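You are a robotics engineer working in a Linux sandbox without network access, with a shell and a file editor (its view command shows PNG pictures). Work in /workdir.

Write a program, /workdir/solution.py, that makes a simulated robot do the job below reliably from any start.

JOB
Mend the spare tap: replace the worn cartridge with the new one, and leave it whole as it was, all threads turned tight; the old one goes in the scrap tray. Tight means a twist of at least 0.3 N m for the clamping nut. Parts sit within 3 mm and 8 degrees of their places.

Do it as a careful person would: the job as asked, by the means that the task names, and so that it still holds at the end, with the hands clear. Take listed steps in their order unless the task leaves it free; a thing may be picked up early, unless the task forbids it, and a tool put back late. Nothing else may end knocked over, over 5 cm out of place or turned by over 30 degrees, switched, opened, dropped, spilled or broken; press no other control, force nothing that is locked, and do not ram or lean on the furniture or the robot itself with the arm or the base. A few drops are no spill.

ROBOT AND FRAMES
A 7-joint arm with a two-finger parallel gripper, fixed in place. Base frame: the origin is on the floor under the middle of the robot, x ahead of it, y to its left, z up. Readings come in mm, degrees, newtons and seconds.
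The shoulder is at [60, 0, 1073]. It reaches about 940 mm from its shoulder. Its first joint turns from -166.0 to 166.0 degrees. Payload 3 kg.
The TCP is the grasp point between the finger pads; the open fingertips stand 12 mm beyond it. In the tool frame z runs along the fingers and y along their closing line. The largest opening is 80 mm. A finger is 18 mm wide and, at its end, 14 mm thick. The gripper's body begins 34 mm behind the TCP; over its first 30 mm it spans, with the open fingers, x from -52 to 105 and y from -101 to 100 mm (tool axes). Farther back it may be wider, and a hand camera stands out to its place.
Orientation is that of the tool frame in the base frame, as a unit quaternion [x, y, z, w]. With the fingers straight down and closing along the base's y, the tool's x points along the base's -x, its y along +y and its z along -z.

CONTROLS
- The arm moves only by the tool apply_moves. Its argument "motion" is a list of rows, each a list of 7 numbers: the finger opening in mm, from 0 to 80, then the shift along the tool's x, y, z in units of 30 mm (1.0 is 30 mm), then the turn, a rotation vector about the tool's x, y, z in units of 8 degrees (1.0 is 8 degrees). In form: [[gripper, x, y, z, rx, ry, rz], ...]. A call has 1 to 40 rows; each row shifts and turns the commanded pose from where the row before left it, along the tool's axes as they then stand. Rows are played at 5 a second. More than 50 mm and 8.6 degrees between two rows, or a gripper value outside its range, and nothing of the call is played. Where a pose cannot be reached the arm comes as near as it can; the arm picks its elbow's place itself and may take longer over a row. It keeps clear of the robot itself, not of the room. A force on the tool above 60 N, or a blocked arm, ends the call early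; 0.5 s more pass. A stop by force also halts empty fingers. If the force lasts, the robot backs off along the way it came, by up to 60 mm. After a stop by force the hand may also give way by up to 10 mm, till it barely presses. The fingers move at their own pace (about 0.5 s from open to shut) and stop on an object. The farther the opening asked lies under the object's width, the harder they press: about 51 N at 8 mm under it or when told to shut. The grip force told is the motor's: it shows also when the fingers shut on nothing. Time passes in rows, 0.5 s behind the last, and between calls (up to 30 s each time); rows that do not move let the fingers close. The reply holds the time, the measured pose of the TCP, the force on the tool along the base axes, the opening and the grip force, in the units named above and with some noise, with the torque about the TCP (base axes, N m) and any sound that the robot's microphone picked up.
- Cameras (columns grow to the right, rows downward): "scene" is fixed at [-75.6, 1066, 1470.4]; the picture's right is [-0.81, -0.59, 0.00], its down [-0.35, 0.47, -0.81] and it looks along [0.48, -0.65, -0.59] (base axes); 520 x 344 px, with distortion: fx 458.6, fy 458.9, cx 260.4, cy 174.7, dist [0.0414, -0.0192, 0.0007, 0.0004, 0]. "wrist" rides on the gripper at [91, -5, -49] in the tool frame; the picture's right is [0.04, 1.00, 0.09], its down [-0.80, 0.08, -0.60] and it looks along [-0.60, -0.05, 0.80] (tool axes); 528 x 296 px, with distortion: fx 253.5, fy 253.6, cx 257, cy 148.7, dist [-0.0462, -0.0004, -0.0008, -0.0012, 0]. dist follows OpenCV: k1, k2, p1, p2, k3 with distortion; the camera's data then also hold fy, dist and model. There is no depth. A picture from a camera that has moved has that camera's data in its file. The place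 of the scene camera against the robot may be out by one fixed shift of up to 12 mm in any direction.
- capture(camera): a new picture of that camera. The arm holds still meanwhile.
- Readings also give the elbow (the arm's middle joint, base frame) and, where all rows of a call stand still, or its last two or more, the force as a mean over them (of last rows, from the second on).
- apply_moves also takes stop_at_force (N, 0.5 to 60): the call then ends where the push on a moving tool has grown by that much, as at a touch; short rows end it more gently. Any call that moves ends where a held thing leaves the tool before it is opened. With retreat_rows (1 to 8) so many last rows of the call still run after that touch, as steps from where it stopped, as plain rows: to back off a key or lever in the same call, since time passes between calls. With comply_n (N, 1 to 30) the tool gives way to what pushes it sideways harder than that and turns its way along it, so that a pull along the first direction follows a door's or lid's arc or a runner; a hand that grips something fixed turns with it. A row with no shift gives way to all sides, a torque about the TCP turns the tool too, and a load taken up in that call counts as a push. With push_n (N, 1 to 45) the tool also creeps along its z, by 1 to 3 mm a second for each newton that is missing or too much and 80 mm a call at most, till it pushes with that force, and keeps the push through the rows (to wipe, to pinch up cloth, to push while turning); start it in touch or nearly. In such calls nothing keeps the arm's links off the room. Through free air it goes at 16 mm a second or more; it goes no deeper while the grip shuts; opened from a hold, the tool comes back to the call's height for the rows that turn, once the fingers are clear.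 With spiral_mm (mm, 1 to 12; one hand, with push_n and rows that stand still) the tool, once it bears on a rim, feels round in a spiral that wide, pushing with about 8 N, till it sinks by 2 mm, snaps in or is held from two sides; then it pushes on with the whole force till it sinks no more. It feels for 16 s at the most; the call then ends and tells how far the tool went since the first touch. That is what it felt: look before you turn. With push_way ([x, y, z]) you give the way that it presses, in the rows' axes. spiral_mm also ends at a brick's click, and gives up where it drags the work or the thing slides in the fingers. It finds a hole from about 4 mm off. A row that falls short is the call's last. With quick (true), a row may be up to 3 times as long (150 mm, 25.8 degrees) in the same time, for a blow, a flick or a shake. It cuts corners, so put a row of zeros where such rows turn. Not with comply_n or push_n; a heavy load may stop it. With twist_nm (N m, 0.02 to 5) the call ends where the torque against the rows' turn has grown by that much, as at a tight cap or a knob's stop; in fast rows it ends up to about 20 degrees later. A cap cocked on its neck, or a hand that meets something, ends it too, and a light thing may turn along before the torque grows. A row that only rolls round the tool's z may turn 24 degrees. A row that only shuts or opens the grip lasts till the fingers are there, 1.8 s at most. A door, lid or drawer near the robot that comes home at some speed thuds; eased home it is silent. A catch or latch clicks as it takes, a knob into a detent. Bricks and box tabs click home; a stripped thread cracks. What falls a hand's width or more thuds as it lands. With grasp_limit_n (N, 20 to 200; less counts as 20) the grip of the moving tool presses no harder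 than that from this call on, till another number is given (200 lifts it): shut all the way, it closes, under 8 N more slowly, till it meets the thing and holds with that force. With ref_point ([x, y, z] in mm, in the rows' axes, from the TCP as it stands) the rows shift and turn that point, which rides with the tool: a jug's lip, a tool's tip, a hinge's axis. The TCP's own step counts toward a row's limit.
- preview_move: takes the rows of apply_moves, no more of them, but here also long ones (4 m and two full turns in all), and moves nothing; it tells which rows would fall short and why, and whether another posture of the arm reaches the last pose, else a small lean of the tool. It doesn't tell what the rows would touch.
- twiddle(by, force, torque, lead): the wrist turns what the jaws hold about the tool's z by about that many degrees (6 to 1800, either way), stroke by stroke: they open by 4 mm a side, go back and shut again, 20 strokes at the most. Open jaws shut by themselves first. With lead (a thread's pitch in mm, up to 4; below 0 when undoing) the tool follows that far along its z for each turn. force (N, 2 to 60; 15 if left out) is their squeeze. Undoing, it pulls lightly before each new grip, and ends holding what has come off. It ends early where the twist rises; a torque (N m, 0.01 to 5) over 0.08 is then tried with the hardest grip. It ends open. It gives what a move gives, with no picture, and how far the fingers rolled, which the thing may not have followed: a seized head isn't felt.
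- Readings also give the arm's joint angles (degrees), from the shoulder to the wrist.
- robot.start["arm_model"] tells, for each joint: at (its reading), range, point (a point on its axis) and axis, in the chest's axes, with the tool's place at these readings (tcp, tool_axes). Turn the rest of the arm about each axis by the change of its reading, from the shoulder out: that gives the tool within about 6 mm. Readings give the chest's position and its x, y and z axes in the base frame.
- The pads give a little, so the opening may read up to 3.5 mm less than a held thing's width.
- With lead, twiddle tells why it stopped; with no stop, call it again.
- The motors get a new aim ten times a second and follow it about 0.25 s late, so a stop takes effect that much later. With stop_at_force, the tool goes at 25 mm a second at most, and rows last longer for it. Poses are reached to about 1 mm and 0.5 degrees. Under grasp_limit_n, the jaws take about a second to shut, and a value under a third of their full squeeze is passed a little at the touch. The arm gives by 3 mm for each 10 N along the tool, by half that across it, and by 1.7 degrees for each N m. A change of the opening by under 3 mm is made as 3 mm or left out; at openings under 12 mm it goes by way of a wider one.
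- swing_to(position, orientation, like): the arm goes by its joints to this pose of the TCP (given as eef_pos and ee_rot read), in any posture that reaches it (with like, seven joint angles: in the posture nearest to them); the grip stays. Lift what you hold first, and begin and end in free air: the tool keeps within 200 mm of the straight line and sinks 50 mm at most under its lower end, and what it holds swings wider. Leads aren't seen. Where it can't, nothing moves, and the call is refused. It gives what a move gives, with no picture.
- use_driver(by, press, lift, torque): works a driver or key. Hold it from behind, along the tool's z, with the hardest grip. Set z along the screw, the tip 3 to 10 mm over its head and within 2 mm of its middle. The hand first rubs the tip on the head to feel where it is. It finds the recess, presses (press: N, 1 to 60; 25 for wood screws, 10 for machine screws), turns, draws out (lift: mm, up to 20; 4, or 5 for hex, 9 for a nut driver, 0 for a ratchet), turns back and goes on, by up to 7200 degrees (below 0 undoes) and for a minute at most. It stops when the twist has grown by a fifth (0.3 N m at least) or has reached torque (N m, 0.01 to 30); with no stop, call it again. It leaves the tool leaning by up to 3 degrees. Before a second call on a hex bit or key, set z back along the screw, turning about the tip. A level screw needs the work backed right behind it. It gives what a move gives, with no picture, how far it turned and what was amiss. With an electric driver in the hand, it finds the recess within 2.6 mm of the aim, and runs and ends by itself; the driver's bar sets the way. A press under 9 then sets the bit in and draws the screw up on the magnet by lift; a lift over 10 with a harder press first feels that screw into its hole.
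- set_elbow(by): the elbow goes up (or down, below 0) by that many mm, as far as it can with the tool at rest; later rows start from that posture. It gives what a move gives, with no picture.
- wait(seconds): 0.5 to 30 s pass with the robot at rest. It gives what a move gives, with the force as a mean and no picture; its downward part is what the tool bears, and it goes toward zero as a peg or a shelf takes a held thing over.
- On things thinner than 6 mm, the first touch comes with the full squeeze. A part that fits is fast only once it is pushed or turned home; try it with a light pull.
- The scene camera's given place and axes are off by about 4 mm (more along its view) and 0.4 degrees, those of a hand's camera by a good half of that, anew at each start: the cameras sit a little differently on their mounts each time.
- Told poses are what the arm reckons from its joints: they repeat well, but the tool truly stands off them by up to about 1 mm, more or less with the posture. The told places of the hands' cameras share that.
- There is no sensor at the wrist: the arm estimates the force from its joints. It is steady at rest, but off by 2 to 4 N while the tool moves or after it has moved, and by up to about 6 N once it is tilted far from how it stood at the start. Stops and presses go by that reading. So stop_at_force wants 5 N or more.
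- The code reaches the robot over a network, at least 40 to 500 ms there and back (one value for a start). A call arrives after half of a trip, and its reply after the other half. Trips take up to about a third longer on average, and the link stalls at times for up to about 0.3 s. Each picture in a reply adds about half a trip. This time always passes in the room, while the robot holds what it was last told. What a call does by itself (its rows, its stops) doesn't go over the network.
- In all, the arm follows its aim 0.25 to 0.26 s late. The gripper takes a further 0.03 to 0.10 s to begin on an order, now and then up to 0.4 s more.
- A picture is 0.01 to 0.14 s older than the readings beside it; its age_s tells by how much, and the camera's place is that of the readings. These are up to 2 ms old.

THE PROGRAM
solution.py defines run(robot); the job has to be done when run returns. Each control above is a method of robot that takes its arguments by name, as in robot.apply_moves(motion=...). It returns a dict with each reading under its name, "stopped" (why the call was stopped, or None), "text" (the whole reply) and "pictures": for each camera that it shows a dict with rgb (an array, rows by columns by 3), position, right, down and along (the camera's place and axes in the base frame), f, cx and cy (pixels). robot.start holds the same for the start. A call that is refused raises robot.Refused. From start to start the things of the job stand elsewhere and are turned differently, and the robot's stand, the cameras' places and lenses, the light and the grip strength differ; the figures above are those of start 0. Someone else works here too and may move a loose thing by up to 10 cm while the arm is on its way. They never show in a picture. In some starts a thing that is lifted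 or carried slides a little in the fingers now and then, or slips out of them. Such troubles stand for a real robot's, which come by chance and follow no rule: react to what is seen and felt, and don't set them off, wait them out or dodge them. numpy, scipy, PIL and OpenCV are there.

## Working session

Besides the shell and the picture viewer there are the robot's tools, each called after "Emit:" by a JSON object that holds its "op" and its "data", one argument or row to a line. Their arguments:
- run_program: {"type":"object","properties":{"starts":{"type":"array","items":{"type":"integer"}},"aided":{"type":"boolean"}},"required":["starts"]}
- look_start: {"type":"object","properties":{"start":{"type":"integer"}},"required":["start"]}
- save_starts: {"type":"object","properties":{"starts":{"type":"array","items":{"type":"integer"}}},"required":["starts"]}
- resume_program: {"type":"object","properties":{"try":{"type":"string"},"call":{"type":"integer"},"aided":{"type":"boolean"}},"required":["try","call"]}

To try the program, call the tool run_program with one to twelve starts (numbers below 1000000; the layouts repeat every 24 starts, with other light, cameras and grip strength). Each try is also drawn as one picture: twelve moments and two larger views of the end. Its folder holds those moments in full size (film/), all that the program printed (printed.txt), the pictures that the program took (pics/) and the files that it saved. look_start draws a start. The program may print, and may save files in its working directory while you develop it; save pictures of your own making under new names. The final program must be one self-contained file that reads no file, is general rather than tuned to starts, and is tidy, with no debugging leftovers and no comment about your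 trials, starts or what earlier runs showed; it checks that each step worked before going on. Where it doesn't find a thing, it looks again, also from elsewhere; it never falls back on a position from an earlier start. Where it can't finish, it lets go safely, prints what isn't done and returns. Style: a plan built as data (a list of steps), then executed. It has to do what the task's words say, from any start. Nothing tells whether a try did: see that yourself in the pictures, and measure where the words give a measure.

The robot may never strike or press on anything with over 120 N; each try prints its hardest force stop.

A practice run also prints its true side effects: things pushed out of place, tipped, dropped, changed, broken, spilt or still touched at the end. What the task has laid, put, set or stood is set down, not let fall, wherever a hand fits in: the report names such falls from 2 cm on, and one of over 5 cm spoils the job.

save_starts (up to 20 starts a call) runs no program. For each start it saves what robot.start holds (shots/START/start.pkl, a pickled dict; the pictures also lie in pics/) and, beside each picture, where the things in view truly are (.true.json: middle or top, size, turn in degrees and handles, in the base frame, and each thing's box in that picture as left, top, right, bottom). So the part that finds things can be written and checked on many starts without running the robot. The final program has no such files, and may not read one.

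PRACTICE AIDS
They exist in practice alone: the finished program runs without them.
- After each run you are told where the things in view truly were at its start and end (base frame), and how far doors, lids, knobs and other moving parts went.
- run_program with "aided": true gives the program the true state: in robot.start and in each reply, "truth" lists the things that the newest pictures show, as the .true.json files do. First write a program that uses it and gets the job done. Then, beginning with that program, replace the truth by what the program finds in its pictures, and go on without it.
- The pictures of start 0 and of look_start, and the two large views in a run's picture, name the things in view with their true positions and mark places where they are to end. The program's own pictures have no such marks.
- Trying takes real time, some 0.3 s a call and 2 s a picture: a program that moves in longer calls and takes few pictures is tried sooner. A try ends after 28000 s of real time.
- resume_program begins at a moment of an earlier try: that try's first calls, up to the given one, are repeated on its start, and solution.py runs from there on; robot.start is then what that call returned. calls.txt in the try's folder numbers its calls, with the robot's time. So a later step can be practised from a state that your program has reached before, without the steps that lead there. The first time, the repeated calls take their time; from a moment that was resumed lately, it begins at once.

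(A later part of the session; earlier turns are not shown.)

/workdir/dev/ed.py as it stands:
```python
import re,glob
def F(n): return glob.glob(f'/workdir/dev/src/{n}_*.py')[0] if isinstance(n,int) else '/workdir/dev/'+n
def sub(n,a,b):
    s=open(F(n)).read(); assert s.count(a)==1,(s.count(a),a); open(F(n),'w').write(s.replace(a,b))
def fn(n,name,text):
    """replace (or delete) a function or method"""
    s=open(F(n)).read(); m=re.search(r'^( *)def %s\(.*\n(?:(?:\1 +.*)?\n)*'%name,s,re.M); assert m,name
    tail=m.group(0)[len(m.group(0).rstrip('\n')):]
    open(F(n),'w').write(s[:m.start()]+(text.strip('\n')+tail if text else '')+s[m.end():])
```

```bash
cd /workdir; ls runs | tail -15; cmp solution.py dev/clean_044.py && echo same; wc -l solution.py
```

```text
041_start24088
041_start24113
042_start24113
043_start24113
044_start24113
045_start48000
045_start48026
045_start48052
045_start48078
045_start48103
045_start48129
045_start48155
045_start48181
045_start48208
045_start48233
same
1512 solution.py
```

View /workdir/runs/045_start48129/film.png

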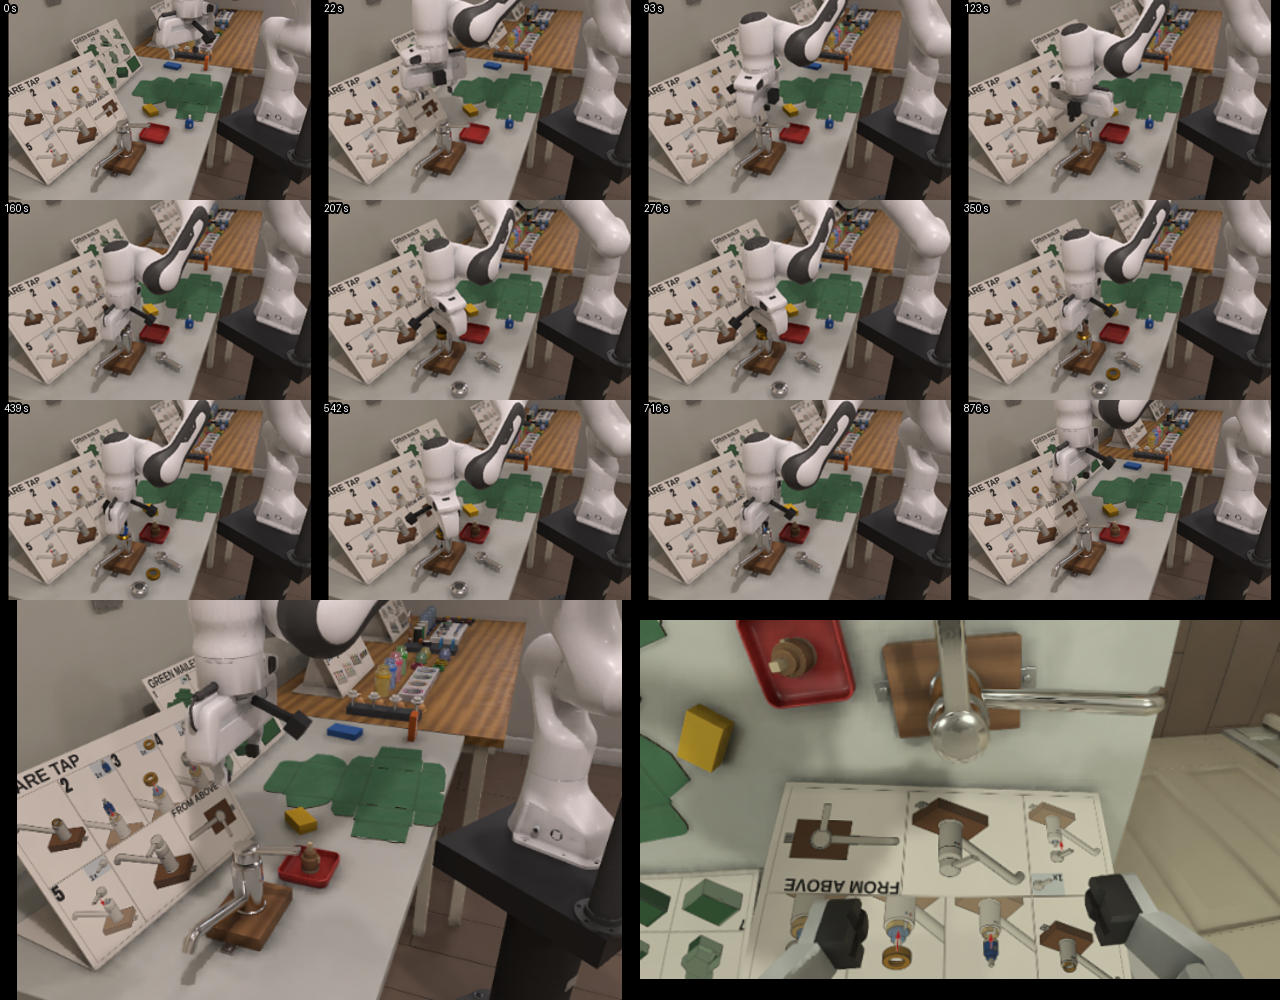

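```bash
cd /workdir/dev; ls src; cat src/80_job.py
```

```text
10_head.py
20_arm.py
30_shapes.py
35_things.py
40_vision.py
50_search.py
60_bench.py
70_worker.py
80_job.py


# ---------------------------------------------------------------- the steps of the repair

class Fitter(Worker):
    """Each step can be begun again from wherever trouble has left things."""

    HOME = 1.2          # how far over its seat a part still counts as home
    TIGHT = 0.36        # N m: the least twist read on the nut that counts as tight
    AIMED_TWIST = 0.6   # N m

    def __init__(self, robot):
        super().__init__(robot)
        self.felt = {}      # how far over its nominal height each part was first felt

    def tap_guesses(self):
        """Where the tap may be, as the scene camera sees it; failing that, as the hand's camera does from above."""
        yield from likely_taps([View(self.robot.capture(camera="scene")["pictures"]["scene"])])
        for heading in (60.0, 15.0, 105.0, -30.0, -75.0):
            start, high = heading_of(self.arm.pose.origin - SHOULDER), SHOULDER + UP * 70.0
            self.arm.move(replace(self.arm.pose, origin=at_height(self.arm.pose.origin, high[2])),
                          *(Pose(high + 420.0 * toward(way), hand_down(way + 180.0))
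                            for way in np.linspace(start, heading, 5)))
            yield from likely_taps([self.picture()])

    def find_tap(self):
        """Finds the tap, the table's height, the wrist camera's true place and the loose things."""
        for guess in self.tap_guesses():
            self.bench, self.camera_error = Bench(guess, 1.0), np.zeros(6)
            views = self.look_round()
            poses = [guess.spun(angle) for angle in span(8.0, 2.0)]
            tap = best_near(views[2:5], TAP, 1.0, poses, grid(span(36.0, 4.0), span(36.0, 4.0), span(24.0, 4.0)))[0]
            self.fit_board(views, tap, 5.0)
            if match(views, TAP, self.bench.size, self.bench.tap) > TAP.sure:
                break
        else:
            self.bench = None
            raise Trouble("the tap is nowhere to be seen")
        self.take_stock(views)
        self.fit_board(views, self.bench.tap.shifted(UP * (self.feel_table() - self.bench.table)), 0.02)
        self.take_stock(views)

    def feel_table(self):
        self.arm.opening = 0.0
        for spot, swing in product(self.bench.free_spots(None), (0.0, 45.0, 90.0)):
            hand = Pose(spot + UP * (FINGERTIP + 5.0), hand_down(self.bench.tap.heading + swing))
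            if in_reach(hand) and self.has_room(column(hand), 20.0):
                self.travel(hand.shifted(UP * 70.0))
                if self.looks_bare(spot) and self.arm.touch(95.0):
                    table = self.arm.height - FINGERTIP
                    self.arm.rise(60.0)
                    return table
        raise Trouble("the table was not felt")

    def fit_board(self, views, tap, height_spread):
        def arrange(numbers):
            for view in views:
                view.remount(self.camera_error + numbers[:6])
            pose = Pose.upright(tap.origin + numbers[6:9], tap.heading + numbers[9])
            return [(view, BOARD, pose, 1.0 + numbers[10]) for view in views]

        spread = [2.5, 2.5, 3.0, 0.3, 0.3, 0.3, 5.0, 5.0, height_spread, 3.0, 0.04]
        numbers = fit_lines(arrange, spread, (8.0, 6.0, 4.0, 3.0, 2.0, 1.5, 1.5))
        self.bench = Bench(*arrange(numbers)[0][2:])
        self.camera_error = self.camera_error + numbers[:6]

    def over(self, foot, height, swing=0.0):
        """The hand on the tap's axis, that far over the foot of a part."""
        tap = self.bench.tap
        middle = wrist_middle(tap.origin)
        heading = middle + np.clip(wrap(tap.heading - middle) + swing, -130.0, 130.0)
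        return Pose(at_height(tap.origin, foot.origin[2] + height), hand_down(heading))

    def seat_of(self, kind):
        """Where a part belongs, by the heights felt in taking the tap apart; the nut may not have sat tight then."""
        datum = self.felt.get(kind if kind in (HANDLE, DOME) else WORN, self.felt.get(DOME, 0.0))
        return self.bench.tap.shifted(UP * (SEATS.get(kind, SEATS[WORN]) * self.bench.size + datum))

    def standing_proud(self, kind):
        """How far a part on the tap is over its seat."""
        pose = self.arm.pose @ self.grip if kind is self.held else self.bench.places[kind]
        return pose.origin[2] - self.seat_of(kind).origin[2]

    def feel(self, kind, press=0.0):
        """Feels from above how far a part on the tap is over its seat; it may first press on it with some force."""
        seat = self.seat_of(kind)
        self.arm.opening, top = np.array(kind.top) * self.bench.size + [0.0, FINGERTIP]
        hand = self.over(seat, top + kind.entry + 12.0)
        self.travel(hand)
        self.arm.trim(hand)
        self.arm.touch(kind.entry + 22.0)
        if press and self.arm.height - top - seat.origin[2] > -2.5:
            self.arm.work(-25.0, press)
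        proud = self.arm.height - top - seat.origin[2]
        self.arm.rise(30.0)
        if proud < (-2.0 if kind is NUT and kind in self.felt else -5.0):
            del self.bench.places[kind]
            raise Trouble(f"the {kind.name} is not on the tap")
        self.bench.places[kind] = seat.shifted(UP * proud)
        return proud

    def hold_of(self, kind):
        return kind.holds[0].point[2] * self.bench.size, kind.holds[0].width * self.bench.size

    def grip_mounted(self, kind, swing=0.0):
        """Grips a part on the tap; returns how far the grip shows the tap's axis to be off."""
        height, width = self.hold_of(kind)
        hand = self.over(self.bench.places[kind], height, swing)
        self.arm.opening = width + self.PLAY
        self.travel(backed(hand, 45.0))
        self.arm.close_in(hand)
        before = self.arm.force
        self.close_on(kind, width, hand.origin)
        closing = self.arm.pose.axes[:, 1] * [1.0, 1.0, 0.0]
        return closing * (closing @ (self.arm.pose.origin - hand.origin + GIVE * (self.arm.force - before)))

    def find_axis(self, kind):
        """Centres the tap's axis by gripping a round part from two sides."""
        for swing in (90.0, 0.0):
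            self.bench.tap = self.bench.tap.shifted(self.grip_mounted(kind, swing))
            self.let_go()

    def regrip_nut(self, way):
        """Opens, rolls back as far as the wrist goes and grips the nut again."""
        height, width = self.hold_of(NUT)
        if self.held:
            self.open_up()
        self.arm.roll(self.arm.roll_left(-way))
        point = self.over(self.bench.places[NUT], height).origin
        self.arm.trim(Pose(point, hand_down(facing(self.arm.pose))))
        self.close_on(NUT, width, point)

    def turn_nut(self, way, step, **options):
        """One stroke; tells whether the twist ended it."""
        before = self.arm.wound
        stopped = self.arm.roll(self.arm.roll_left(way), step, **options)
        sunk = min(PITCH * (before - self.arm.wound) / 360.0, self.standing_proud(NUT) + 0.5)
        self.bench.places[NUT] = self.bench.places[NUT].shifted(-UP * sunk)
        return stopped

    def unscrew_nut(self):
        """Turns the nut till it follows a light pull."""
        for _ in range(12):
            self.turn_nut(-1, 16.0)
            if self.arm.work(3.0, 9.0, 4.5):
                return
            self.regrip_nut(-1)
        raise Trouble("the nut does not come off")

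    def pull_off(self, kind):
        """Gets a part off the tap and into the fingers."""
        bench = self.bench
        self.feel(kind)
        self.grip_mounted(kind, {HANDLE: 180.0, NUT: -90.0}.get(kind, 0.0))
        if kind in SEATS:
            self.felt.setdefault(kind, bench.places[kind].origin[2] - bench.table - SEATS[kind] * bench.size)
        if kind is NUT:
            self.unscrew_nut()
        clear = self.arm.pose.shifted(UP * (kind.entry + 18.0))
        if not self.arm.work(16.0, 50.0):
            raise Trouble(f"the {kind.name} is stuck")
        self.arm.move(clear, step=6.0)

    def take_off(self, kind):
        """Takes a part off the tap and leaves it at a known place on the table."""
        if self.bench.mounted(kind) and not self.held:
            self.pull_off(kind)
        if self.held:
            self.park()
        else:
            self.locate(kind)

    def in_tray(self, kind):
        """Finds the tray; tells whether the part lies in it."""
        bench, views = self.bench, self.locate(TRAY)
        spots = [] if bench.mounted(kind) else blobs(views, kind, cells_round(bench.places[TRAY], 70.0))
        return any(bench.under(TRAY, spot, 10.0) for spot in spots)

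    def scrap(self, kind):
        """Takes a part off the tap and sets it down in the scrap tray."""
        for _ in range(4):
            if not self.held and self.in_tray(kind):
                return
            if self.bench.mounted(kind) and not self.held:
                self.pull_off(kind)
            elif not self.held:
                self.locate(kind)
                self.take_somehow(kind)
            if self.held and not self.set_down(self.bench.places[TRAY].origin, self.best_lean(kind, self.grip)[1]):
                self.park()
        raise Trouble(f"the {kind.name} is not in the tray")

    def offer_up(self, kind):
        """Fetches a part, from the tap too if it sits there amiss, and lowers it on the tap as far as it slides."""
        if self.bench.mounted(kind) and not self.held:
            self.pull_off(kind)
        seat = self.seat_of(kind)
        self.fetch(kind, seat)
        hand = (seat @ self.grip.inverse()).shifted(UP * (kind.entry * self.bench.size + 5.0))
        self.travel(hand.shifted(UP * 20.0))
        for aside in [np.zeros(3)] + [1.2 * toward(heading) for heading in (0.0, 180.0, 90.0, 270.0)]:
            self.arm.close_in(hand.shifted(aside), 0.5)
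            self.arm.touch(kind.entry + 12.0)
            if self.standing_proud(kind) > kind.snug and not aside.any():
                self.arm.stay(push_n=10.0, spiral_mm=3.0)
                self.arm.stay(6, push_n=2.0)
            if self.standing_proud(kind) <= kind.snug:
                return
            self.arm.rise(hand.origin[2] + 4.0 - self.arm.height, 5.0)
        raise Trouble(f"the {kind.name} does not go on")

    def lever_astray(self):
        """Looks by how much the lever points past the tap's front."""
        tap, size = self.bench.tap, self.bench.size
        views = [self.look(tap.world([45.0, 0.0, 148.0]), tap.heading + swing, 190.0) for swing in (-50.0, 50.0)]
        poses = [self.seat_of(HANDLE).spun(angle) for angle in span(12.0, 1.0)]
        pose = best_near(views, HANDLE, size, poses, grid([0.0], [0.0], span(2.0, 1.0)))[0]
        return wrap(refine(views, HANDLE, size, pose, [0.5, 0.5, 1.0, 0.5, 0.5, 3.0]).heading - tap.heading)

    def point_lever(self):
        """Turns the lever to the tap's front, within the loose handle's play on the stem."""
        for _ in range(3):
            astray = self.lever_astray()
            if abs(astray) < 2.0:
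                break
            self.grip_mounted(HANDLE, 180.0)
            self.arm.roll(astray, 0.5, twist_nm=0.4)
            self.let_go()

    def press_on(self, kind):
        self.offer_up(kind)
        self.arm.work(-24.0, 30.0 if kind is NEW else 9.0)     # the cartridge is held till its rib is in the slot
        self.let_go()
        if kind is HANDLE:
            self.point_lever()
        if all(self.feel(kind, press) > self.HOME for press in (46.0, 50.0)):
            raise Trouble(f"the {kind.name} is not home")
        if kind is HANDLE and abs(self.lever_astray()) > 4.5:
            raise Trouble("the lever does not point to the front")

    def nip_up(self, idle):
        """Turns the nut on by small steps till it bears the twist aimed at; returns the twist that it bore."""
        self.regrip_nut(1)
        twists = [0.0] * 3
        while len(twists) < 30 and sorted(twists)[-3] < self.AIMED_TWIST:
            self.arm.roll(1.5 if twists[-1] < self.AIMED_TWIST else 0.5)
            twists.append(self.arm.twist - idle)
        self.open_up()
        return sorted(twists)[-3]

    def screw_on(self, kind):
        self.offer_up(kind)
        self.bench.places[kind] = self.arm.pose @ self.grip
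        idle, twist = [], 0.0
        while twist < self.TIGHT and len(idle) < 10:
            self.regrip_nut(1)
            self.arm.rise(-2.5)
            stiff = self.turn_nut(1, 12.0, twist_nm=0.4)
            self.open_up()
            idle.append(self.arm.twist)
            if stiff or len(idle) > 6:
                twist = self.nip_up(np.mean(idle))
        self.arm.rise(65.0)
        if twist < self.TIGHT or self.feel(kind) > self.HOME:
            raise Trouble("the nut is not tight on its seat")
        print(f"the nut bore a twist of {twist:.2f} N m")

    def stand_clear(self):
        if self.bench:
            self.travel(self.over(self.bench.tap, 290.0))

    def recover(self):
        """Gets the hand free after trouble, and notes what has become of the part that it held."""
        kind, bench = self.held, self.bench
        self.arm.stay(3)
        if kind in (NEW, WORN) and 5.0 < self.arm.width < self.SLIPPED * self.held_width:    # caught again by its stem
            self.grip, self.held_width = self.grip @ Pose.upright(UP * -17.0), self.arm.width
        if kind:
            pose = self.arm.pose @ self.grip
            if self.arm.width < self.SLIPPED * self.held_width:
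                self.open_up()
                bench.places[kind] = (self.seat_of(kind) if bench.off_axis(pose) < 60.0
                                      else bench.resting(kind, turn(UP * pose.heading), pose.origin))
                self.arm.move(backed(self.arm.pose), step=12.0)
            elif bench.off_axis(pose) < 15.0 and self.standing_proud(kind) < kind.snug:
                self.let_go()
            else:       # it is set down somewhere else next time
                bench.margin[np.linalg.norm((bench.cells - pose.origin)[..., :2], axis=2) < 40.0] *= 0.4
        self.arm.rise(30.0, 8.0)


# ---------------------------------------------------------------- the plan

ATTEMPTS = 6
PLAN = [
    ("find the tap and the loose things", Fitter.find_tap),
    ("pull the handle off and put it aside", Fitter.take_off, HANDLE),
    ("find the tap's axis", Fitter.find_axis, DOME),
    ("pull the dome off and put it aside", Fitter.take_off, DOME),
    ("unscrew the nut and put it aside", Fitter.take_off, NUT),
    ("put the worn cartridge in the scrap tray", Fitter.scrap, WORN),
    ("press the new cartridge in", Fitter.press_on, NEW),
    ("screw the nut tight", Fitter.screw_on, NUT),
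    ("press the dome on", Fitter.press_on, DOME),
    ("press the handle on", Fitter.press_on, HANDLE),
    ("see that the worn cartridge is still in the tray", Fitter.scrap, WORN),
    ("take the hand away", Fitter.stand_clear),
]
RETREAT = [
    ("get the hand free", Fitter.recover),
    ("set down what is held", Fitter.park),
    ("take the hand away", Fitter.stand_clear),
]


def carry_out(fitter, title, action, *arguments):
    """Does one step, beginning it again after trouble; tells whether it got done."""
    for attempt in range(ATTEMPTS):
        try:
            if attempt:
                fitter.recover()
            action(fitter, *arguments)
            return True
        except Trouble as trouble:
            print(f"{title}: {trouble}")
    return False


def run(robot):
    fitter = Fitter(robot)
    for number, step in enumerate(PLAN):
        if not carry_out(fitter, *step):
            for last_step in RETREAT:
                carry_out(fitter, *last_step)
            print("not done:", "; ".join(title for title, *_ in PLAN[number:]))
            return
    print("the tap is mended")
```

```bash
cd /workdir; cat runs/045_start48208/printed.txt; tail -50 runs/045_start48208/calls.txt | cut -c1-220; ls runs/045_start48208; ls runs/045_start48208/pics | tail -40; cat dev/p_.py
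```

```text
looking for the nut
the nut bore a twist of 0.63 N m
the tap is mended
380 804.7 s apply_moves
381 806.9 s apply_moves
382 814.4 s apply_moves
383 814.5 s capture
384 818.1 s apply_moves
385 818.2 s capture
386 824.1 s apply_moves
387 826.5 s apply_moves
388 828.0 s apply_moves
389 829.4 s apply_moves
390 830.9 s apply_moves
391 833.1 s apply_moves
392 840.6 s apply_moves
393 841.0 s capture
394 844.5 s apply_moves
395 844.7 s capture
396 850.5 s apply_moves
397 853.2 s apply_moves
398 854.0 s apply_moves
399 855.5 s apply_moves
400 856.8 s apply_moves
401 858.2 s apply_moves
402 860.5 s apply_moves
403 867.0 s apply_moves
404 871.2 s apply_moves
405 872.6 s apply_moves
406 873.4 s apply_moves
407 874.3 s apply_moves
408 875.1 s apply_moves
409 876.0 s apply_moves
410 876.9 s apply_moves
411 877.7 s apply_moves
412 878.6 s apply_moves
413 879.6 s apply_moves
414 880.5 s apply_moves
415 881.7 s apply_moves
416 882.8 s apply_moves
417 885.5 s apply_moves
418 885.6 s capture
419 889.2 s apply_moves
420 889.3 s capture
421 894.3 s apply_moves
422 894.5 s capture
423 898.0 s apply_moves
424 898.2 s capture
425 901.7 s apply_moves
426 901.9 s capture
427 905.4 s apply_moves
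428 905.6 s capture
429 915.5 s apply_moves
calls.txt
film
film.png
pics
printed.txt
solution.py
355_wrist.json
355_wrist.png
386_wrist.json
386_wrist.png
388_wrist.json
388_wrist.png
391_wrist.json
391_wrist.png
393_wrist.json
393_wrist.png
395_wrist.json
395_wrist.png
400_wrist.json
400_wrist.png
402_wrist.json
402_wrist.png
417_wrist.json
417_wrist.png
419_wrist.json
419_wrist.png
428_wrist.json
428_wrist.png
430_wrist.json
430_wrist.png
438_wrist.json
438_wrist.png
440_wrist.json
440_wrist.png
464_wrist.json
464_wrist.png
466_wrist.json
466_wrist.png
468_wrist.json
468_wrist.png
470_wrist.json
470_wrist.png
472_wrist.json
472_wrist.png
475_wrist.json
475_wrist.png
from ed import *
sub(80,'''        self.arm.close_in(hand, 0.5)
        self.arm.touch(kind.entry + 12.0)
        if self.standing_proud(kind) > kind.snug:
            self.arm.stay(push_n=10.0, spiral_mm=3.0)
            self.arm.stay(6, push_n=2.0)
        if self.standing_proud(kind) > kind.snug:
            self.arm.rise(kind.entry + 10.0, 5.0)
            raise Trouble(f"the {kind.name} does not go on")
''','''        for aside in [np.zeros(3)] + [1.2 * toward(heading) for heading in (0.0, 180.0, 90.0, 270.0)]:
            self.arm.close_in(hand.shifted(aside), 0.5)
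            self.arm.touch(kind.entry + 12.0)
            if self.standing_proud(kind) > kind.snug and not aside.any():
                self.arm.stay(push_n=10.0, spiral_mm=3.0)
                self.arm.stay(6, push_n=2.0)
            if self.standing_proud(kind) <= kind.snug:
                return
            self.arm.rise(hand.origin[2] + 4.0 - self.arm.height, 5.0)
        raise Trouble(f"the {kind.name} does not go on")
''')
fn(80,'point_lever','''
    def lever_astray(self):
        """Looks by how much the lever points past the tap's front."""
        tap, size = self.bench.tap, self.bench.size
        views = [self.look(tap.world([45.0, 0.0, 148.0]), tap.heading + swing, 190.0) for swing in (-50.0, 50.0)]
        poses = [self.seat_of(HANDLE).spun(angle) for angle in span(12.0, 1.0)]
        pose = best_near(views, HANDLE, size, poses, grid([0.0], [0.0], span(2.0, 1.0)))[0]
        return wrap(refine(views, HANDLE, size, pose, [0.5, 0.5, 1.0, 0.5, 0.5, 3.0]).heading - tap.heading)

    def point_lever(self):
        """Turns the lever to the tap's front, within the loose handle's play on the stem."""
        for _ in range(3):
            astray = self.lever_astray()
            if abs(astray) < 2.0:
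                break
            self.grip_mounted(HANDLE, 180.0)
            self.arm.roll(astray, 0.5, twist_nm=0.4)
            self.let_go()
''')
sub(80,'''            raise Trouble(f"the {kind.name} is not home")
''','''            raise Trouble(f"the {kind.name} is not home")
        if kind is HANDLE and abs(self.lever_astray()) > 4.5:
            raise Trouble("the lever does not point to the front")
''')
sub('dbg.py','unwind point_lever','unwind lever_astray clings point_lever')
```

```bash
cd /workdir/dev; cat src/20_arm.py src/70_worker.py
```

```text
# ---------------------------------------------------------------- the arm

def wrist_middle(point):
    """The hand's heading that has the last joint about in the middle of its range, over this point."""
    return heading_of(point - SHOULDER) + 225.0


def facing(hand):
    """The heading of a hand, however it leans."""
    return heading_of(hand.axes[:, 1]) + 90.0


def winding(hand):
    return wrap(facing(hand) - wrist_middle(hand.origin))


def stretch(hand):
    """How far the wrist is from the shoulder."""
    wrist = hand.local(SHOULDER) + [0.0, 0.0, HAND_LENGTH]
    return np.hypot(np.hypot(wrist[0], wrist[1]) - 88.0, wrist[2])


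def bent_back(hand):
    """About how far the hand is bent outward, past the line of the forearm."""
    wrist = hand.world([0.0, 0.0, -HAND_LENGTH]) - SHOULDER
    length, fingers = np.linalg.norm(wrist), hand.axes[:, 2]
    forearm = np.degrees(np.arccos(-wrist[2] / length)) - np.interp(length, [350.0, 600.0, 720.0], [52.0, 30.0, 0.0])
    return np.degrees(np.arctan2(fingers @ toward(heading_of(wrist)), -fingers[2])) - forearm


def in_reach(*hands):
    return all(235.0 < stretch(hand) < ARM_LENGTH and abs(winding(hand)) < 142.0 and bent_back(hand) < 5.0
               for hand in hands)


def drawn_in(hand):
    """The hand, brought toward the robot if the arm is too short for it."""
    return hand.shifted(toward(heading_of(SHOULDER - hand.origin)) * max(0.0, stretch(hand) - ARM_LENGTH))


def between(here, there, step, wound=0.0):
    """Poses along a straight line; a large turn goes the way round that the last joint allows."""
    first = wrist_middle(here.origin) + wound + wrap(winding(here) - wound)
    last = wrist_middle(there.origin) + winding(there)
    if abs(wrap(last - first)) < 20.0:
        last = first + wrap(last - first)
    ends = [np.r_[pose.origin, heading, turn_of(hand_down(heading).T @ pose.axes)]
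            for pose, heading in ((here, first), (there, last))]
    change = ends[1] - ends[0]
    count = int(np.ceil(max(1.0, np.linalg.norm(change[:3]) / step, np.linalg.norm(change[3:]) / 7.5)))
    return [Pose(row[:3], hand_down(row[3]) @ turn(row[4:])) for row in np.linspace(*ends, count + 1)[1:]]


def row_of(change):
    """A small change of the hand's pose, in the units of the controls."""
    return np.r_[change.origin / 30.0, turn_of(change.axes) / 8.0]


class Arm:
    """The robot's controls, in base-frame poses."""

    def __init__(self, robot):
        self.robot = robot
        self.reply = robot.start
        self.roll_range = robot.start["arm_model"]["range"][6]
        self.opening = 80.0
        self.least_width = -np.inf      # fingers that close further have lost their hold

    @property
    def pose(self):
        return Pose(np.array(self.reply["eef_pos"], float), Rotation.from_quat(self.reply["ee_rot"]).as_matrix())

    @property
    def height(self):
        return self.reply["eef_pos"][2]

    @property
    def width(self):
        return self.reply["width"]

    @property
    def force(self):
        return np.array(self.reply.get("mean force", self.reply["force"]), float)

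    @property
    def twist(self):
        """With how many N m the hand turns what it holds clockwise, seen from above."""
        return self.reply["torque"][2]

    @property
    def wound(self):
        """How far the last joint has the hand turned from the middle of its range, anticlockwise from above."""
        return np.mean(self.roll_range) - self.reply["joint angles"][6]

    def call(self, control, **arguments):
        """Tells whether the call was stopped early."""
        try:
            self.reply = getattr(self.robot, control)(**arguments)
        except self.robot.Refused as refusal:
            raise Trouble(f"the robot refused: {refusal}") from refusal
        if "left the tool" in (self.reply["stopped"] or "") or self.width < self.least_width:
            self.least_width = -np.inf
            raise Trouble("it slipped in the fingers")
        return bool(self.reply["stopped"])

    def play(self, rows, **options):
        """Plays rows of shift and turn; tells whether they were stopped early."""
        for first in range(0, len(rows), 40):
            motion = [[float(value) for value in (self.opening, *row)] for row in rows[first:first + 40]]
            if self.call("apply_moves", motion=motion, **options):
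                return True
        return False

    def move(self, *poses, step=20.0, **options):
        """Goes along straight lines through free air."""
        way = [self.pose]
        for pose in poses:
            way += between(way[-1], pose, step, self.wound if len(way) == 1 else 0.0)
        stopped = self.play([row_of(here.inverse() @ there) for here, there in zip(way, way[1:])], **options)
        if stopped or np.linalg.norm(self.pose.origin - poses[-1].origin) > 18.0:
            raise Trouble(f"the arm did not get where it was sent ({self.reply['stopped'] or 'it fell short'})")

    def trim(self, pose, tolerance=1.0):
        """Works off the little that is left to a pose, unless something is in the way."""
        free = self.force
        for _ in range(10):
            miss = self.pose.inverse() @ pose
            distance = np.linalg.norm(miss.origin * [1.0, 1.0, 0.5])
            there = distance < tolerance and np.linalg.norm(turn_of(miss.axes)) < 0.8
            if there or np.linalg.norm(self.force - free) > 8.0:
                break
            self.play([row_of(miss) * (1.0 if distance > 1.5 else 0.6)])

    def close_in(self, pose, tolerance=1.0):
        """Goes the last stretch to a pose, ready to stop at a touch."""
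        self.move(pose, step=5.0, stop_at_force=12.0)
        self.trim(pose, tolerance)

    def rise(self, distance, step=15.0, **options):
        """Shifts the aim straight up or down, also in touch; tells whether it was stopped early."""
        count = max(1, int(np.ceil(abs(distance) / step)))
        return self.play([[*(self.pose.axes[2] * distance / count / 30.0), 0.0, 0.0, 0.0]] * count, **options)

    def touch(self, distance):
        """Goes down till something pushes back twice at the same height; tells whether anything did."""
        bottom, last = self.height - distance, np.inf
        while self.rise(min(bottom - self.height, -8.0), max(2.0, distance / 39.0), stop_at_force=7.0):
            if self.height > last - 1.0:
                return True
            last = self.height
        return False

    def work(self, distance, force, step=3.5):
        """Pulls, or pushes (below zero), that far with up to that force, then eases off; tells whether it got there.

        The arm bends aside under load, which would wedge a close fit: so each step steers back to the line.
        """
        line = aim = self.pose
        unloaded = self.force
        for _ in range(int((abs(distance) + force) / step) + 1):
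            hand, load = self.pose, self.force - unloaded
            if (self.height - line.origin[2]) / distance >= 1.0 or abs(load[2]) >= force:
                break
            shift = at_height(0.9 * (line.origin - hand.origin + GIVE * load), np.copysign(step, distance))
            change = Pose(shift @ aim.axes, turn(0.5 * turn_of(hand.axes.T @ line.axes) * [1.0, 1.0, 0.0]))
            aim = self.pose if self.play([row_of(change)]) else aim @ change
        arrived = (self.height - line.origin[2]) / distance >= 1.0
        self.play([row_of(aim.inverse() @ self.pose) / 3.0] * 3)
        return arrived

    def roll(self, angle, step=23.0, **options):
        """Turns about the tool's z, clockwise from above; tells whether it was stopped early."""
        count = max(1, int(np.ceil(abs(angle) / step)))
        return self.play([[0.0, 0.0, 0.0, 0.0, 0.0, angle / count / 8.0]] * count, **options)

    def roll_left(self, way):
        """How far the last joint can still roll that way (+1 or -1)."""
        return self.wound + way * (np.ptp(self.roll_range) / 2.0 - 18.0)

    @property
    def askew(self):
        """Whether the upper arm has wound itself up, which would in time run the first joint to its end."""
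        return abs(self.reply["joint angles"][2]) > 50.0

    def unwind(self):
        self.call("set_elbow", by=200.0)
        if self.askew:
            joints = self.reply["joint angles"]
            like = [heading_of(self.pose.origin - SHOULDER), 0.0, 0.0, joints[3], 0.0, *joints[5:]]
            self.call("swing_to", position=self.reply["eef_pos"], orientation=self.reply["ee_rot"], like=like)

    def stay(self, rows=2, **options):
        return self.play([[0.0] * 6] * rows, **options)

    def fingers(self, opening, **options):
        self.opening = float(np.clip(opening, 0.0, 80.0))
        self.stay(3, **options)


# ---------------------------------------------------------------- looking, taking and setting down

@dataclass(frozen=True)
class Grasp:
    hand: Pose
    width: float
    opening: float
    room: float


def backed(hand, distance=65.0):
    return hand.shifted(-distance * hand.axes[:, 2])


def kept_over(hand, floor):
    """The hand, raised if need be so that its fingertips stay over that height."""
    return hand.shifted(UP * max(0.0, floor - hand.world(hand_boxes(0)[0].corners)[:, 2].min()))


def column(hand):
    """Poses on the hand's way straight up."""
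    return [hand.shifted(UP * height) for height in (0.0, 45.0, 90.0)]


def approach(hand):
    """Poses on the hand's way out from a thing."""
    return [hand, backed(hand, 30.0), *column(backed(hand))]


class Worker:
    """The arm with its camera, what it knows of the bench and what it holds."""

    PLAY = 16.0     # how much wider than a thing the fingers open
    SLIPPED = 0.75  # fingers that close to this share of a thing's width have lost it

    def __init__(self, robot):
        self.robot, self.arm = robot, Arm(robot)
        self.mount = self.arm.pose.inverse() @ View(robot.capture(camera="wrist")["pictures"]["wrist"]).told
        self.camera_error = np.zeros(6)
        self.bench = self.held = self.held_width = self.grip = None

    def held_lumps(self):
        """What is in the fingers, in the hand's frame."""
        return [self.grip.world(self.bench.size * lump) for lump in self.held.shape.lumps] if self.held else []

    def has_room(self, hands, least):
        boxes = hand_boxes(round(max(self.arm.opening, self.arm.width))) + list(map(Box.around, self.held_lumps()))
        return self.bench.room(hands, boxes, self.bench.obstacles(self.held)) >= least

    def unwind(self):
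        """Brings the arm back to its usual posture, in free air over where the hand is."""
        for hand in column(self.arm.pose) + column(self.arm.pose.shifted(UP * 135.0)):
            if self.has_room(column(hand), 29.0) and in_reach(hand.shifted(UP * 60.0)):
                self.arm.move(hand.shifted(UP * 60.0))
                return self.arm.unwind()

    def travel(self, goal):
        """Goes up, across at a height that clears everything, and down."""
        if self.arm.askew:
            self.unwind()
        here = self.arm.pose
        for height in max(here.origin[2], goal.origin[2]) + np.arange(0.0, 320.0, 12.0):
            corners = [replace(pose, origin=at_height(pose.origin, height)) for pose in (here, goal)]
            across = [drawn_in(hand) for hand in corners[:1] + between(*corners, 19.0, self.arm.wound)]
            if self.has_room(across[1:], 18.0) and self.has_room(between(across[-1], goal, 20.0), 2.0):
                return self.arm.move(*across, goal)
        raise Trouble("there is no free way for the hand")

    def picture(self):
        view = View(self.robot.capture(camera="wrist")["pictures"]["wrist"])
        view.remount(self.camera_error)
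        for lump in [box.corners for box in hand_boxes(round(self.arm.width))[:4]] + self.held_lumps():
            view.cover(self.arm.pose.world(lump))
        return view

    def look(self, target, heading, distance, lean=0.0):
        """A view of the target, from as near to that heading, distance and lean as the hand can go."""
        if not self.held:
            self.arm.opening = 80.0
        changes = grid(span(120.0, 15.0), [0.0, 40.0, 80.0, 140.0], span(30.0, 10.0))
        for swing, farther, tip in changes[np.argsort(np.abs(changes) @ [1.0, 0.35, 1.6])]:
            axes = hand_down(heading + swing, lean + tip)
            hand = Pose(target - axes @ self.mount.world(np.array([0.0, -0.12, 1.0]) * (distance + farther)), axes)
            if in_reach(hand) and self.has_room(column(hand), 25.0):
                self.travel(hand)
                return self.picture()
        raise Trouble("the camera cannot be brought near")

    def look_round(self, swing=0.0):
        """Views of the tap and the table from several sides."""
        tap = self.bench.tap
        stations = (((110.0, 200.0, 0.0), 0.0, 370.0, 15.0), ((140.0, -80.0, 0.0), 15.0, 370.0, 15.0),
                    ((0.0, 0.0, 45.0), -45.0, 280.0, 0.0), ((0.0, 0.0, 45.0), 45.0, 280.0, 0.0),
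                    ((0.0, 0.0, 45.0), 135.0, 280.0, 0.0), ((100.0, 170.0, 0.0), 130.0, 350.0, 10.0))
        return [self.look(tap.world(target), tap.heading + heading + swing, distance, lean)
                for target, heading, distance, lean in stations]

    def take_stock(self, views):
        """Charts the table anew and notes where the loose things are."""
        bench = self.bench
        views = [bench.shade(view, bench.tap.origin) for view in views]
        bench.chart(views)
        for kind in dict.fromkeys([TRAY, NEW, *bench.places]):
            if kind is self.held or bench.mounted(kind):
                continue
            if kind not in bench.places or match(views, kind, bench.size, bench.places[kind]) < 0.3:
                for pose in bench.sightings(views, kind)[:1]:
                    bench.places[kind] = pose
        return views

    def guesses(self, kind):
        """Where to look for a thing: where it was, and then wherever views from afar suggest."""
        if kind in self.bench.places:
            yield self.bench.places[kind]
        for swing in (0.0, 35.0):
            print(f"looking for the {kind.name}")
            yield from self.bench.sightings(self.take_stock(self.look_round(swing)), kind)[:3]

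    def locate(self, kind):
        """Finds a loose thing and measures its pose from four sides; returns those views."""
        bench = self.bench
        for guess in self.guesses(kind):
            point = kind.middle(guess, bench.size)
            swings = np.array([132.0, 44.0, -44.0, -132.0]) * (1.0 if self.arm.wound > 0.0 else -1.0)
            views = [bench.shade(self.look(point, wrist_middle(point) + swing, 200.0), point) for swing in swings]
            mark, pose = bench.recognise(views, kind, point)
            if mark > kind.sure:
                bench.places[kind] = pose
                return views
        raise Trouble(f"the {kind.name} is nowhere to be seen")

    def still_there(self, kind):
        views, size = [self.picture()], self.bench.size
        pose = best_near(views, kind, size, [self.bench.places[kind]], grid(span(2.0, 0.5), span(2.0, 0.5), [0.0]))[0]
        return match(views, kind, size, pose) > 0.25

    def grasps(self, kind, hold, leans, play):
        """The ways to take a loose thing as it lies, with the fingers opened by so much more than its width."""
        bench, pose = self.bench, self.bench.places[kind]
        obstacles, own = bench.obstacles(kind), pose.world(bench.size * kind.shape.skin)
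        point, axis = pose.world(np.multiply(hold.point, bench.size)), pose.axes @ hold.axis
        width, floor = hold.width * bench.size, own[:, 2].min() + 2.0
        if pose.tilt < 20.0:
            floor = max(floor, point[2] - FINGERTIP)
        headings = heading_of(axis) + np.array([0, 180]) if abs(axis[2]) < 0.94 else pose.heading + span(175.0, 10.0)
        boxes = hand_boxes(round(width + play))
        for heading, lean in product(headings, leans):
            hand = kept_over(Pose(point, hand_down(heading, lean)), floor)
            if in_reach(hand, backed(hand)) and bench.room(approach(hand)[:2], boxes, own) > 2.0:
                room = bench.room(approach(hand), boxes, obstacles)
                if room > 2.0:
                    yield Grasp(hand, width, width + play, room)

    def close_on(self, kind, width, point):
        """Grips a thing where it is that wide; the fingers bring that point of it to their middle."""
        opening = self.arm.opening
        self.arm.fingers(0.0)
        if abs(self.arm.width + 1.0 - width) > min(6.0, 0.7 * width):
            self.arm.fingers(opening)
            raise Trouble(f"the fingers did not close on the {kind.name}")
        self.held, self.held_width = kind, self.arm.width
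        self.arm.least_width = self.SLIPPED * self.arm.width
        hand = self.arm.pose
        self.grip = (hand.inverse() @ self.bench.places[kind]).shifted(hand.local(point) * [0.0, -1.0, 0.0])

    def lay_hold(self, kind, grasp):
        """Grips a loose thing, unless it has been moved meanwhile; tells whether it did."""
        self.arm.opening = grasp.opening
        self.travel(backed(grasp.hand))
        if not self.still_there(kind):
            return False
        self.arm.close_in(grasp.hand)
        self.close_on(kind, grasp.width, grasp.hand.origin)
        return True

    def take(self, kind, *grasps):
        """Picks a loose thing up by the last grasp; those before only centre it. Tells whether it did."""
        for grasp in grasps:
            if self.held:
                self.leave()
            if not self.lay_hold(kind, grasp):
                return False
        self.arm.move(backed(grasps[-1].hand), step=12.0)
        return True

    def open_up(self):
        self.held, self.arm.least_width = None, -np.inf
        self.arm.fingers(self.held_width + self.PLAY)

    def let_go(self):
        """Opens and backs off; a leaning hand first draws out level, as a finger may be under the thing."""
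        hand = self.arm.pose
        self.bench.places[self.held] = hand @ self.grip
        self.open_up()
        self.arm.move(hand.shifted(at_height(-40.0 * hand.axes[:, 2], 3.0)), backed(hand), step=10.0)

    def clings(self, kind):
        """Whether the thing just let go shows on a finger rather than in its place."""
        views, size, hand = [self.picture()], self.bench.size, self.arm.pose
        poses = [hand @ self.grip.shifted([0.0, side * self.PLAY / 2.0, 0.0]) for side in (-1.0, 1.0)]
        pose = best_near(views, kind, size, poses, grid(*[span(3.0, 1.0)] * 3))[0]
        pose = refine(views, kind, size, pose, [2.0, 2.0, 2.0, 5.0, 5.0, 3.0])
        return match(views, kind, size, pose) > max(0.3, match(views, kind, size, self.bench.places[kind]) + 0.1)

    def leave(self):
        """Lets go of a loose thing; if it comes along on a finger, it is put back, gripped anew and let go again."""
        kind, hand = self.held, self.arm.pose
        for _ in range(4):
            self.let_go()
            if not self.clings(kind):
                return
            self.arm.move(hand.shifted(UP * 2.0), step=5.0)
            self.close_on(kind, self.held_width, hand.origin)
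        raise Trouble(f"the {kind.name} clings to a finger")

    def set_down(self, point, lean):
        """Sets the held thing down, if the hand has room and the place looks as expected; tells whether it did."""
        bench, kind = self.bench, self.held
        boxes, obstacles = hand_boxes(round(self.arm.width + self.PLAY)), bench.obstacles(kind)
        in_tray, others = bench.under(TRAY, point), KDTree(obstacles[:, :2])
        options = []
        for swing in span(180.0, 15.0):
            pose = bench.resting(kind, hand_down(facing(self.arm.pose) + swing, lean) @ self.grip.axes, point)
            hand = kept_over(pose @ self.grip.inverse(), bench.table + 2.0)
            hands = approach(hand) + column(hand)
            if pose.tilt > kind.steady and not in_tray:     # it will be taken again, from the side of its top
                hands += approach(Pose(hand.origin + UP * 5.0, hand_down(heading_of(pose.axes[:, 2]), -27.0)))
            if in_reach(*hands):
                apart = 30.0 if in_tray else others.query(pose.world(bench.size * kind.shape.skin)[:, :2])[0].min()
                room = min(apart, bench.room(hands, boxes, obstacles))
                options += [(room - abs(swing) / 20.0, hand)] if room > 5.0 else []
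        if not options:
            return False
        hand = max(options, key=lambda option: option[0])[1]
        self.travel(hand.shifted(UP * 90.0))
        if not (self.still_there(TRAY) if in_tray else self.looks_bare(point)):
            return False
        self.arm.move(hand.shifted(UP * 26.0), step=15.0)
        if not self.arm.touch(40.0):
            raise Trouble(f"nothing bears the {kind.name}")
        self.leave()
        return True

    def looks_bare(self, point):
        """Looks whether a spot is still free; what has been put there is noted as being in the way."""
        view = self.bench.shade(self.picture(), point)
        points = point + grid(span(27.0, 3.0), span(27.0, 3.0), [0.0])
        taken = view.shows(points) & ~view.bare(points)
        if taken.mean() > 0.08:
            self.bench.clutter = np.vstack([self.bench.clutter, *(points[taken] + UP * z for z in (20.0, 40.0, 60.0))])
        return taken.mean() <= 0.08

    def best_lean(self, kind, grip):
        """How far from standing a thing gripped this way can be set down, and the hand's lean for that.

        If it cannot be stood up, it is best laid on its side, as low as may be.
        """
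        bench, options = self.bench, [(np.inf, 0.0)]
        for lean in np.arange(-45.0, 76.0, 2.5):
            pose = bench.resting(kind, hand_down(0.0, lean) @ grip.axes, SHOULDER)
            hand = kept_over(pose @ grip.inverse(), bench.table)
            low = kind.middle(pose, bench.size)[2] < bench.table + 34.0
            if low and bench.room([hand], hand_boxes(80)[4:], np.zeros((0, 3))) > 20.0:
                lying = 45.0 + abs(pose.tilt - 90.0) + np.ptp(kind.shape.skin @ pose.axes[2])
                options.append((pose.tilt if pose.tilt < kind.steady else lying, lean))
        return min(options)

    def park(self):
        """Stands what is held on a free spot."""
        if self.held:
            lean = self.best_lean(self.held, self.grip)[1]
            if not any(self.set_down(spot, lean) for spot in self.bench.free_spots(self.held)):
                raise Trouble(f"there is no free spot for the {self.held.name}")

    def take_somehow(self, kind):
        """Picks up a thing that lies amiss, in the way that lets it be stood up best."""
        pose = self.bench.places[kind]

        def merit(grasp):
            return min(grasp.room, 12.0) + 0.1 * grasp.hand.tilt - self.best_lean(kind, grasp.hand.inverse() @ pose)[0]

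        holds = [hold for hold in kind.holds if hold.slants[0] <= min(pose.tilt, 180.0 - pose.tilt) <= hold.slants[1]]
        for hold, play in product(holds, (self.PLAY, self.PLAY / 2.0)):
            grasps = list(self.grasps(kind, hold, np.arange(-35.0, 66.0, 5.0), play))
            if grasps:
                return self.take(kind, max(grasps, key=merit))
        del self.bench.places[kind]     # it may have been mistaken, so it is looked for anew
        raise Trouble(f"the fingers cannot get at the {kind.name}")

    def fetch(self, kind, seat):
        """Picks a thing up squarely, so that it can go on its seat; it is first moved or righted if need be."""
        def merit(series):
            skew = np.abs(np.abs(np.diff([winding(grasp.hand) for grasp in series])) - 90.0).sum()
            return min(grasp.room for grasp in series) - skew - abs(wrap(facing(series[-1].hand) - pose.heading)) / 15.0

        size = self.bench.size
        for _ in range(6):
            self.park()
            views, pose = self.locate(kind), self.bench.places[kind]
            ready = pose.tilt < 3.0 and (kind is not NEW or with_key(views, pose, size)[0] > 0.3)
            grasps = [grasp for grasp in self.grasps(kind, kind.holds[0], [0.0], self.PLAY) if grasp.room > 5.0]
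            fitting = [grasp for grasp in grasps if ready and in_reach(seat @ pose.inverse() @ grasp.hand)]
            centring = [grasps] if match(views, kind, size, pose) < 0.55 else []    # crosswise, if it is seen poorly
            if not fitting:
                self.take_somehow(kind)
            elif self.take(kind, *max(product(*centring, fitting), key=merit)):
                return
        raise Trouble(f"the {kind.name} could not be picked up")
```

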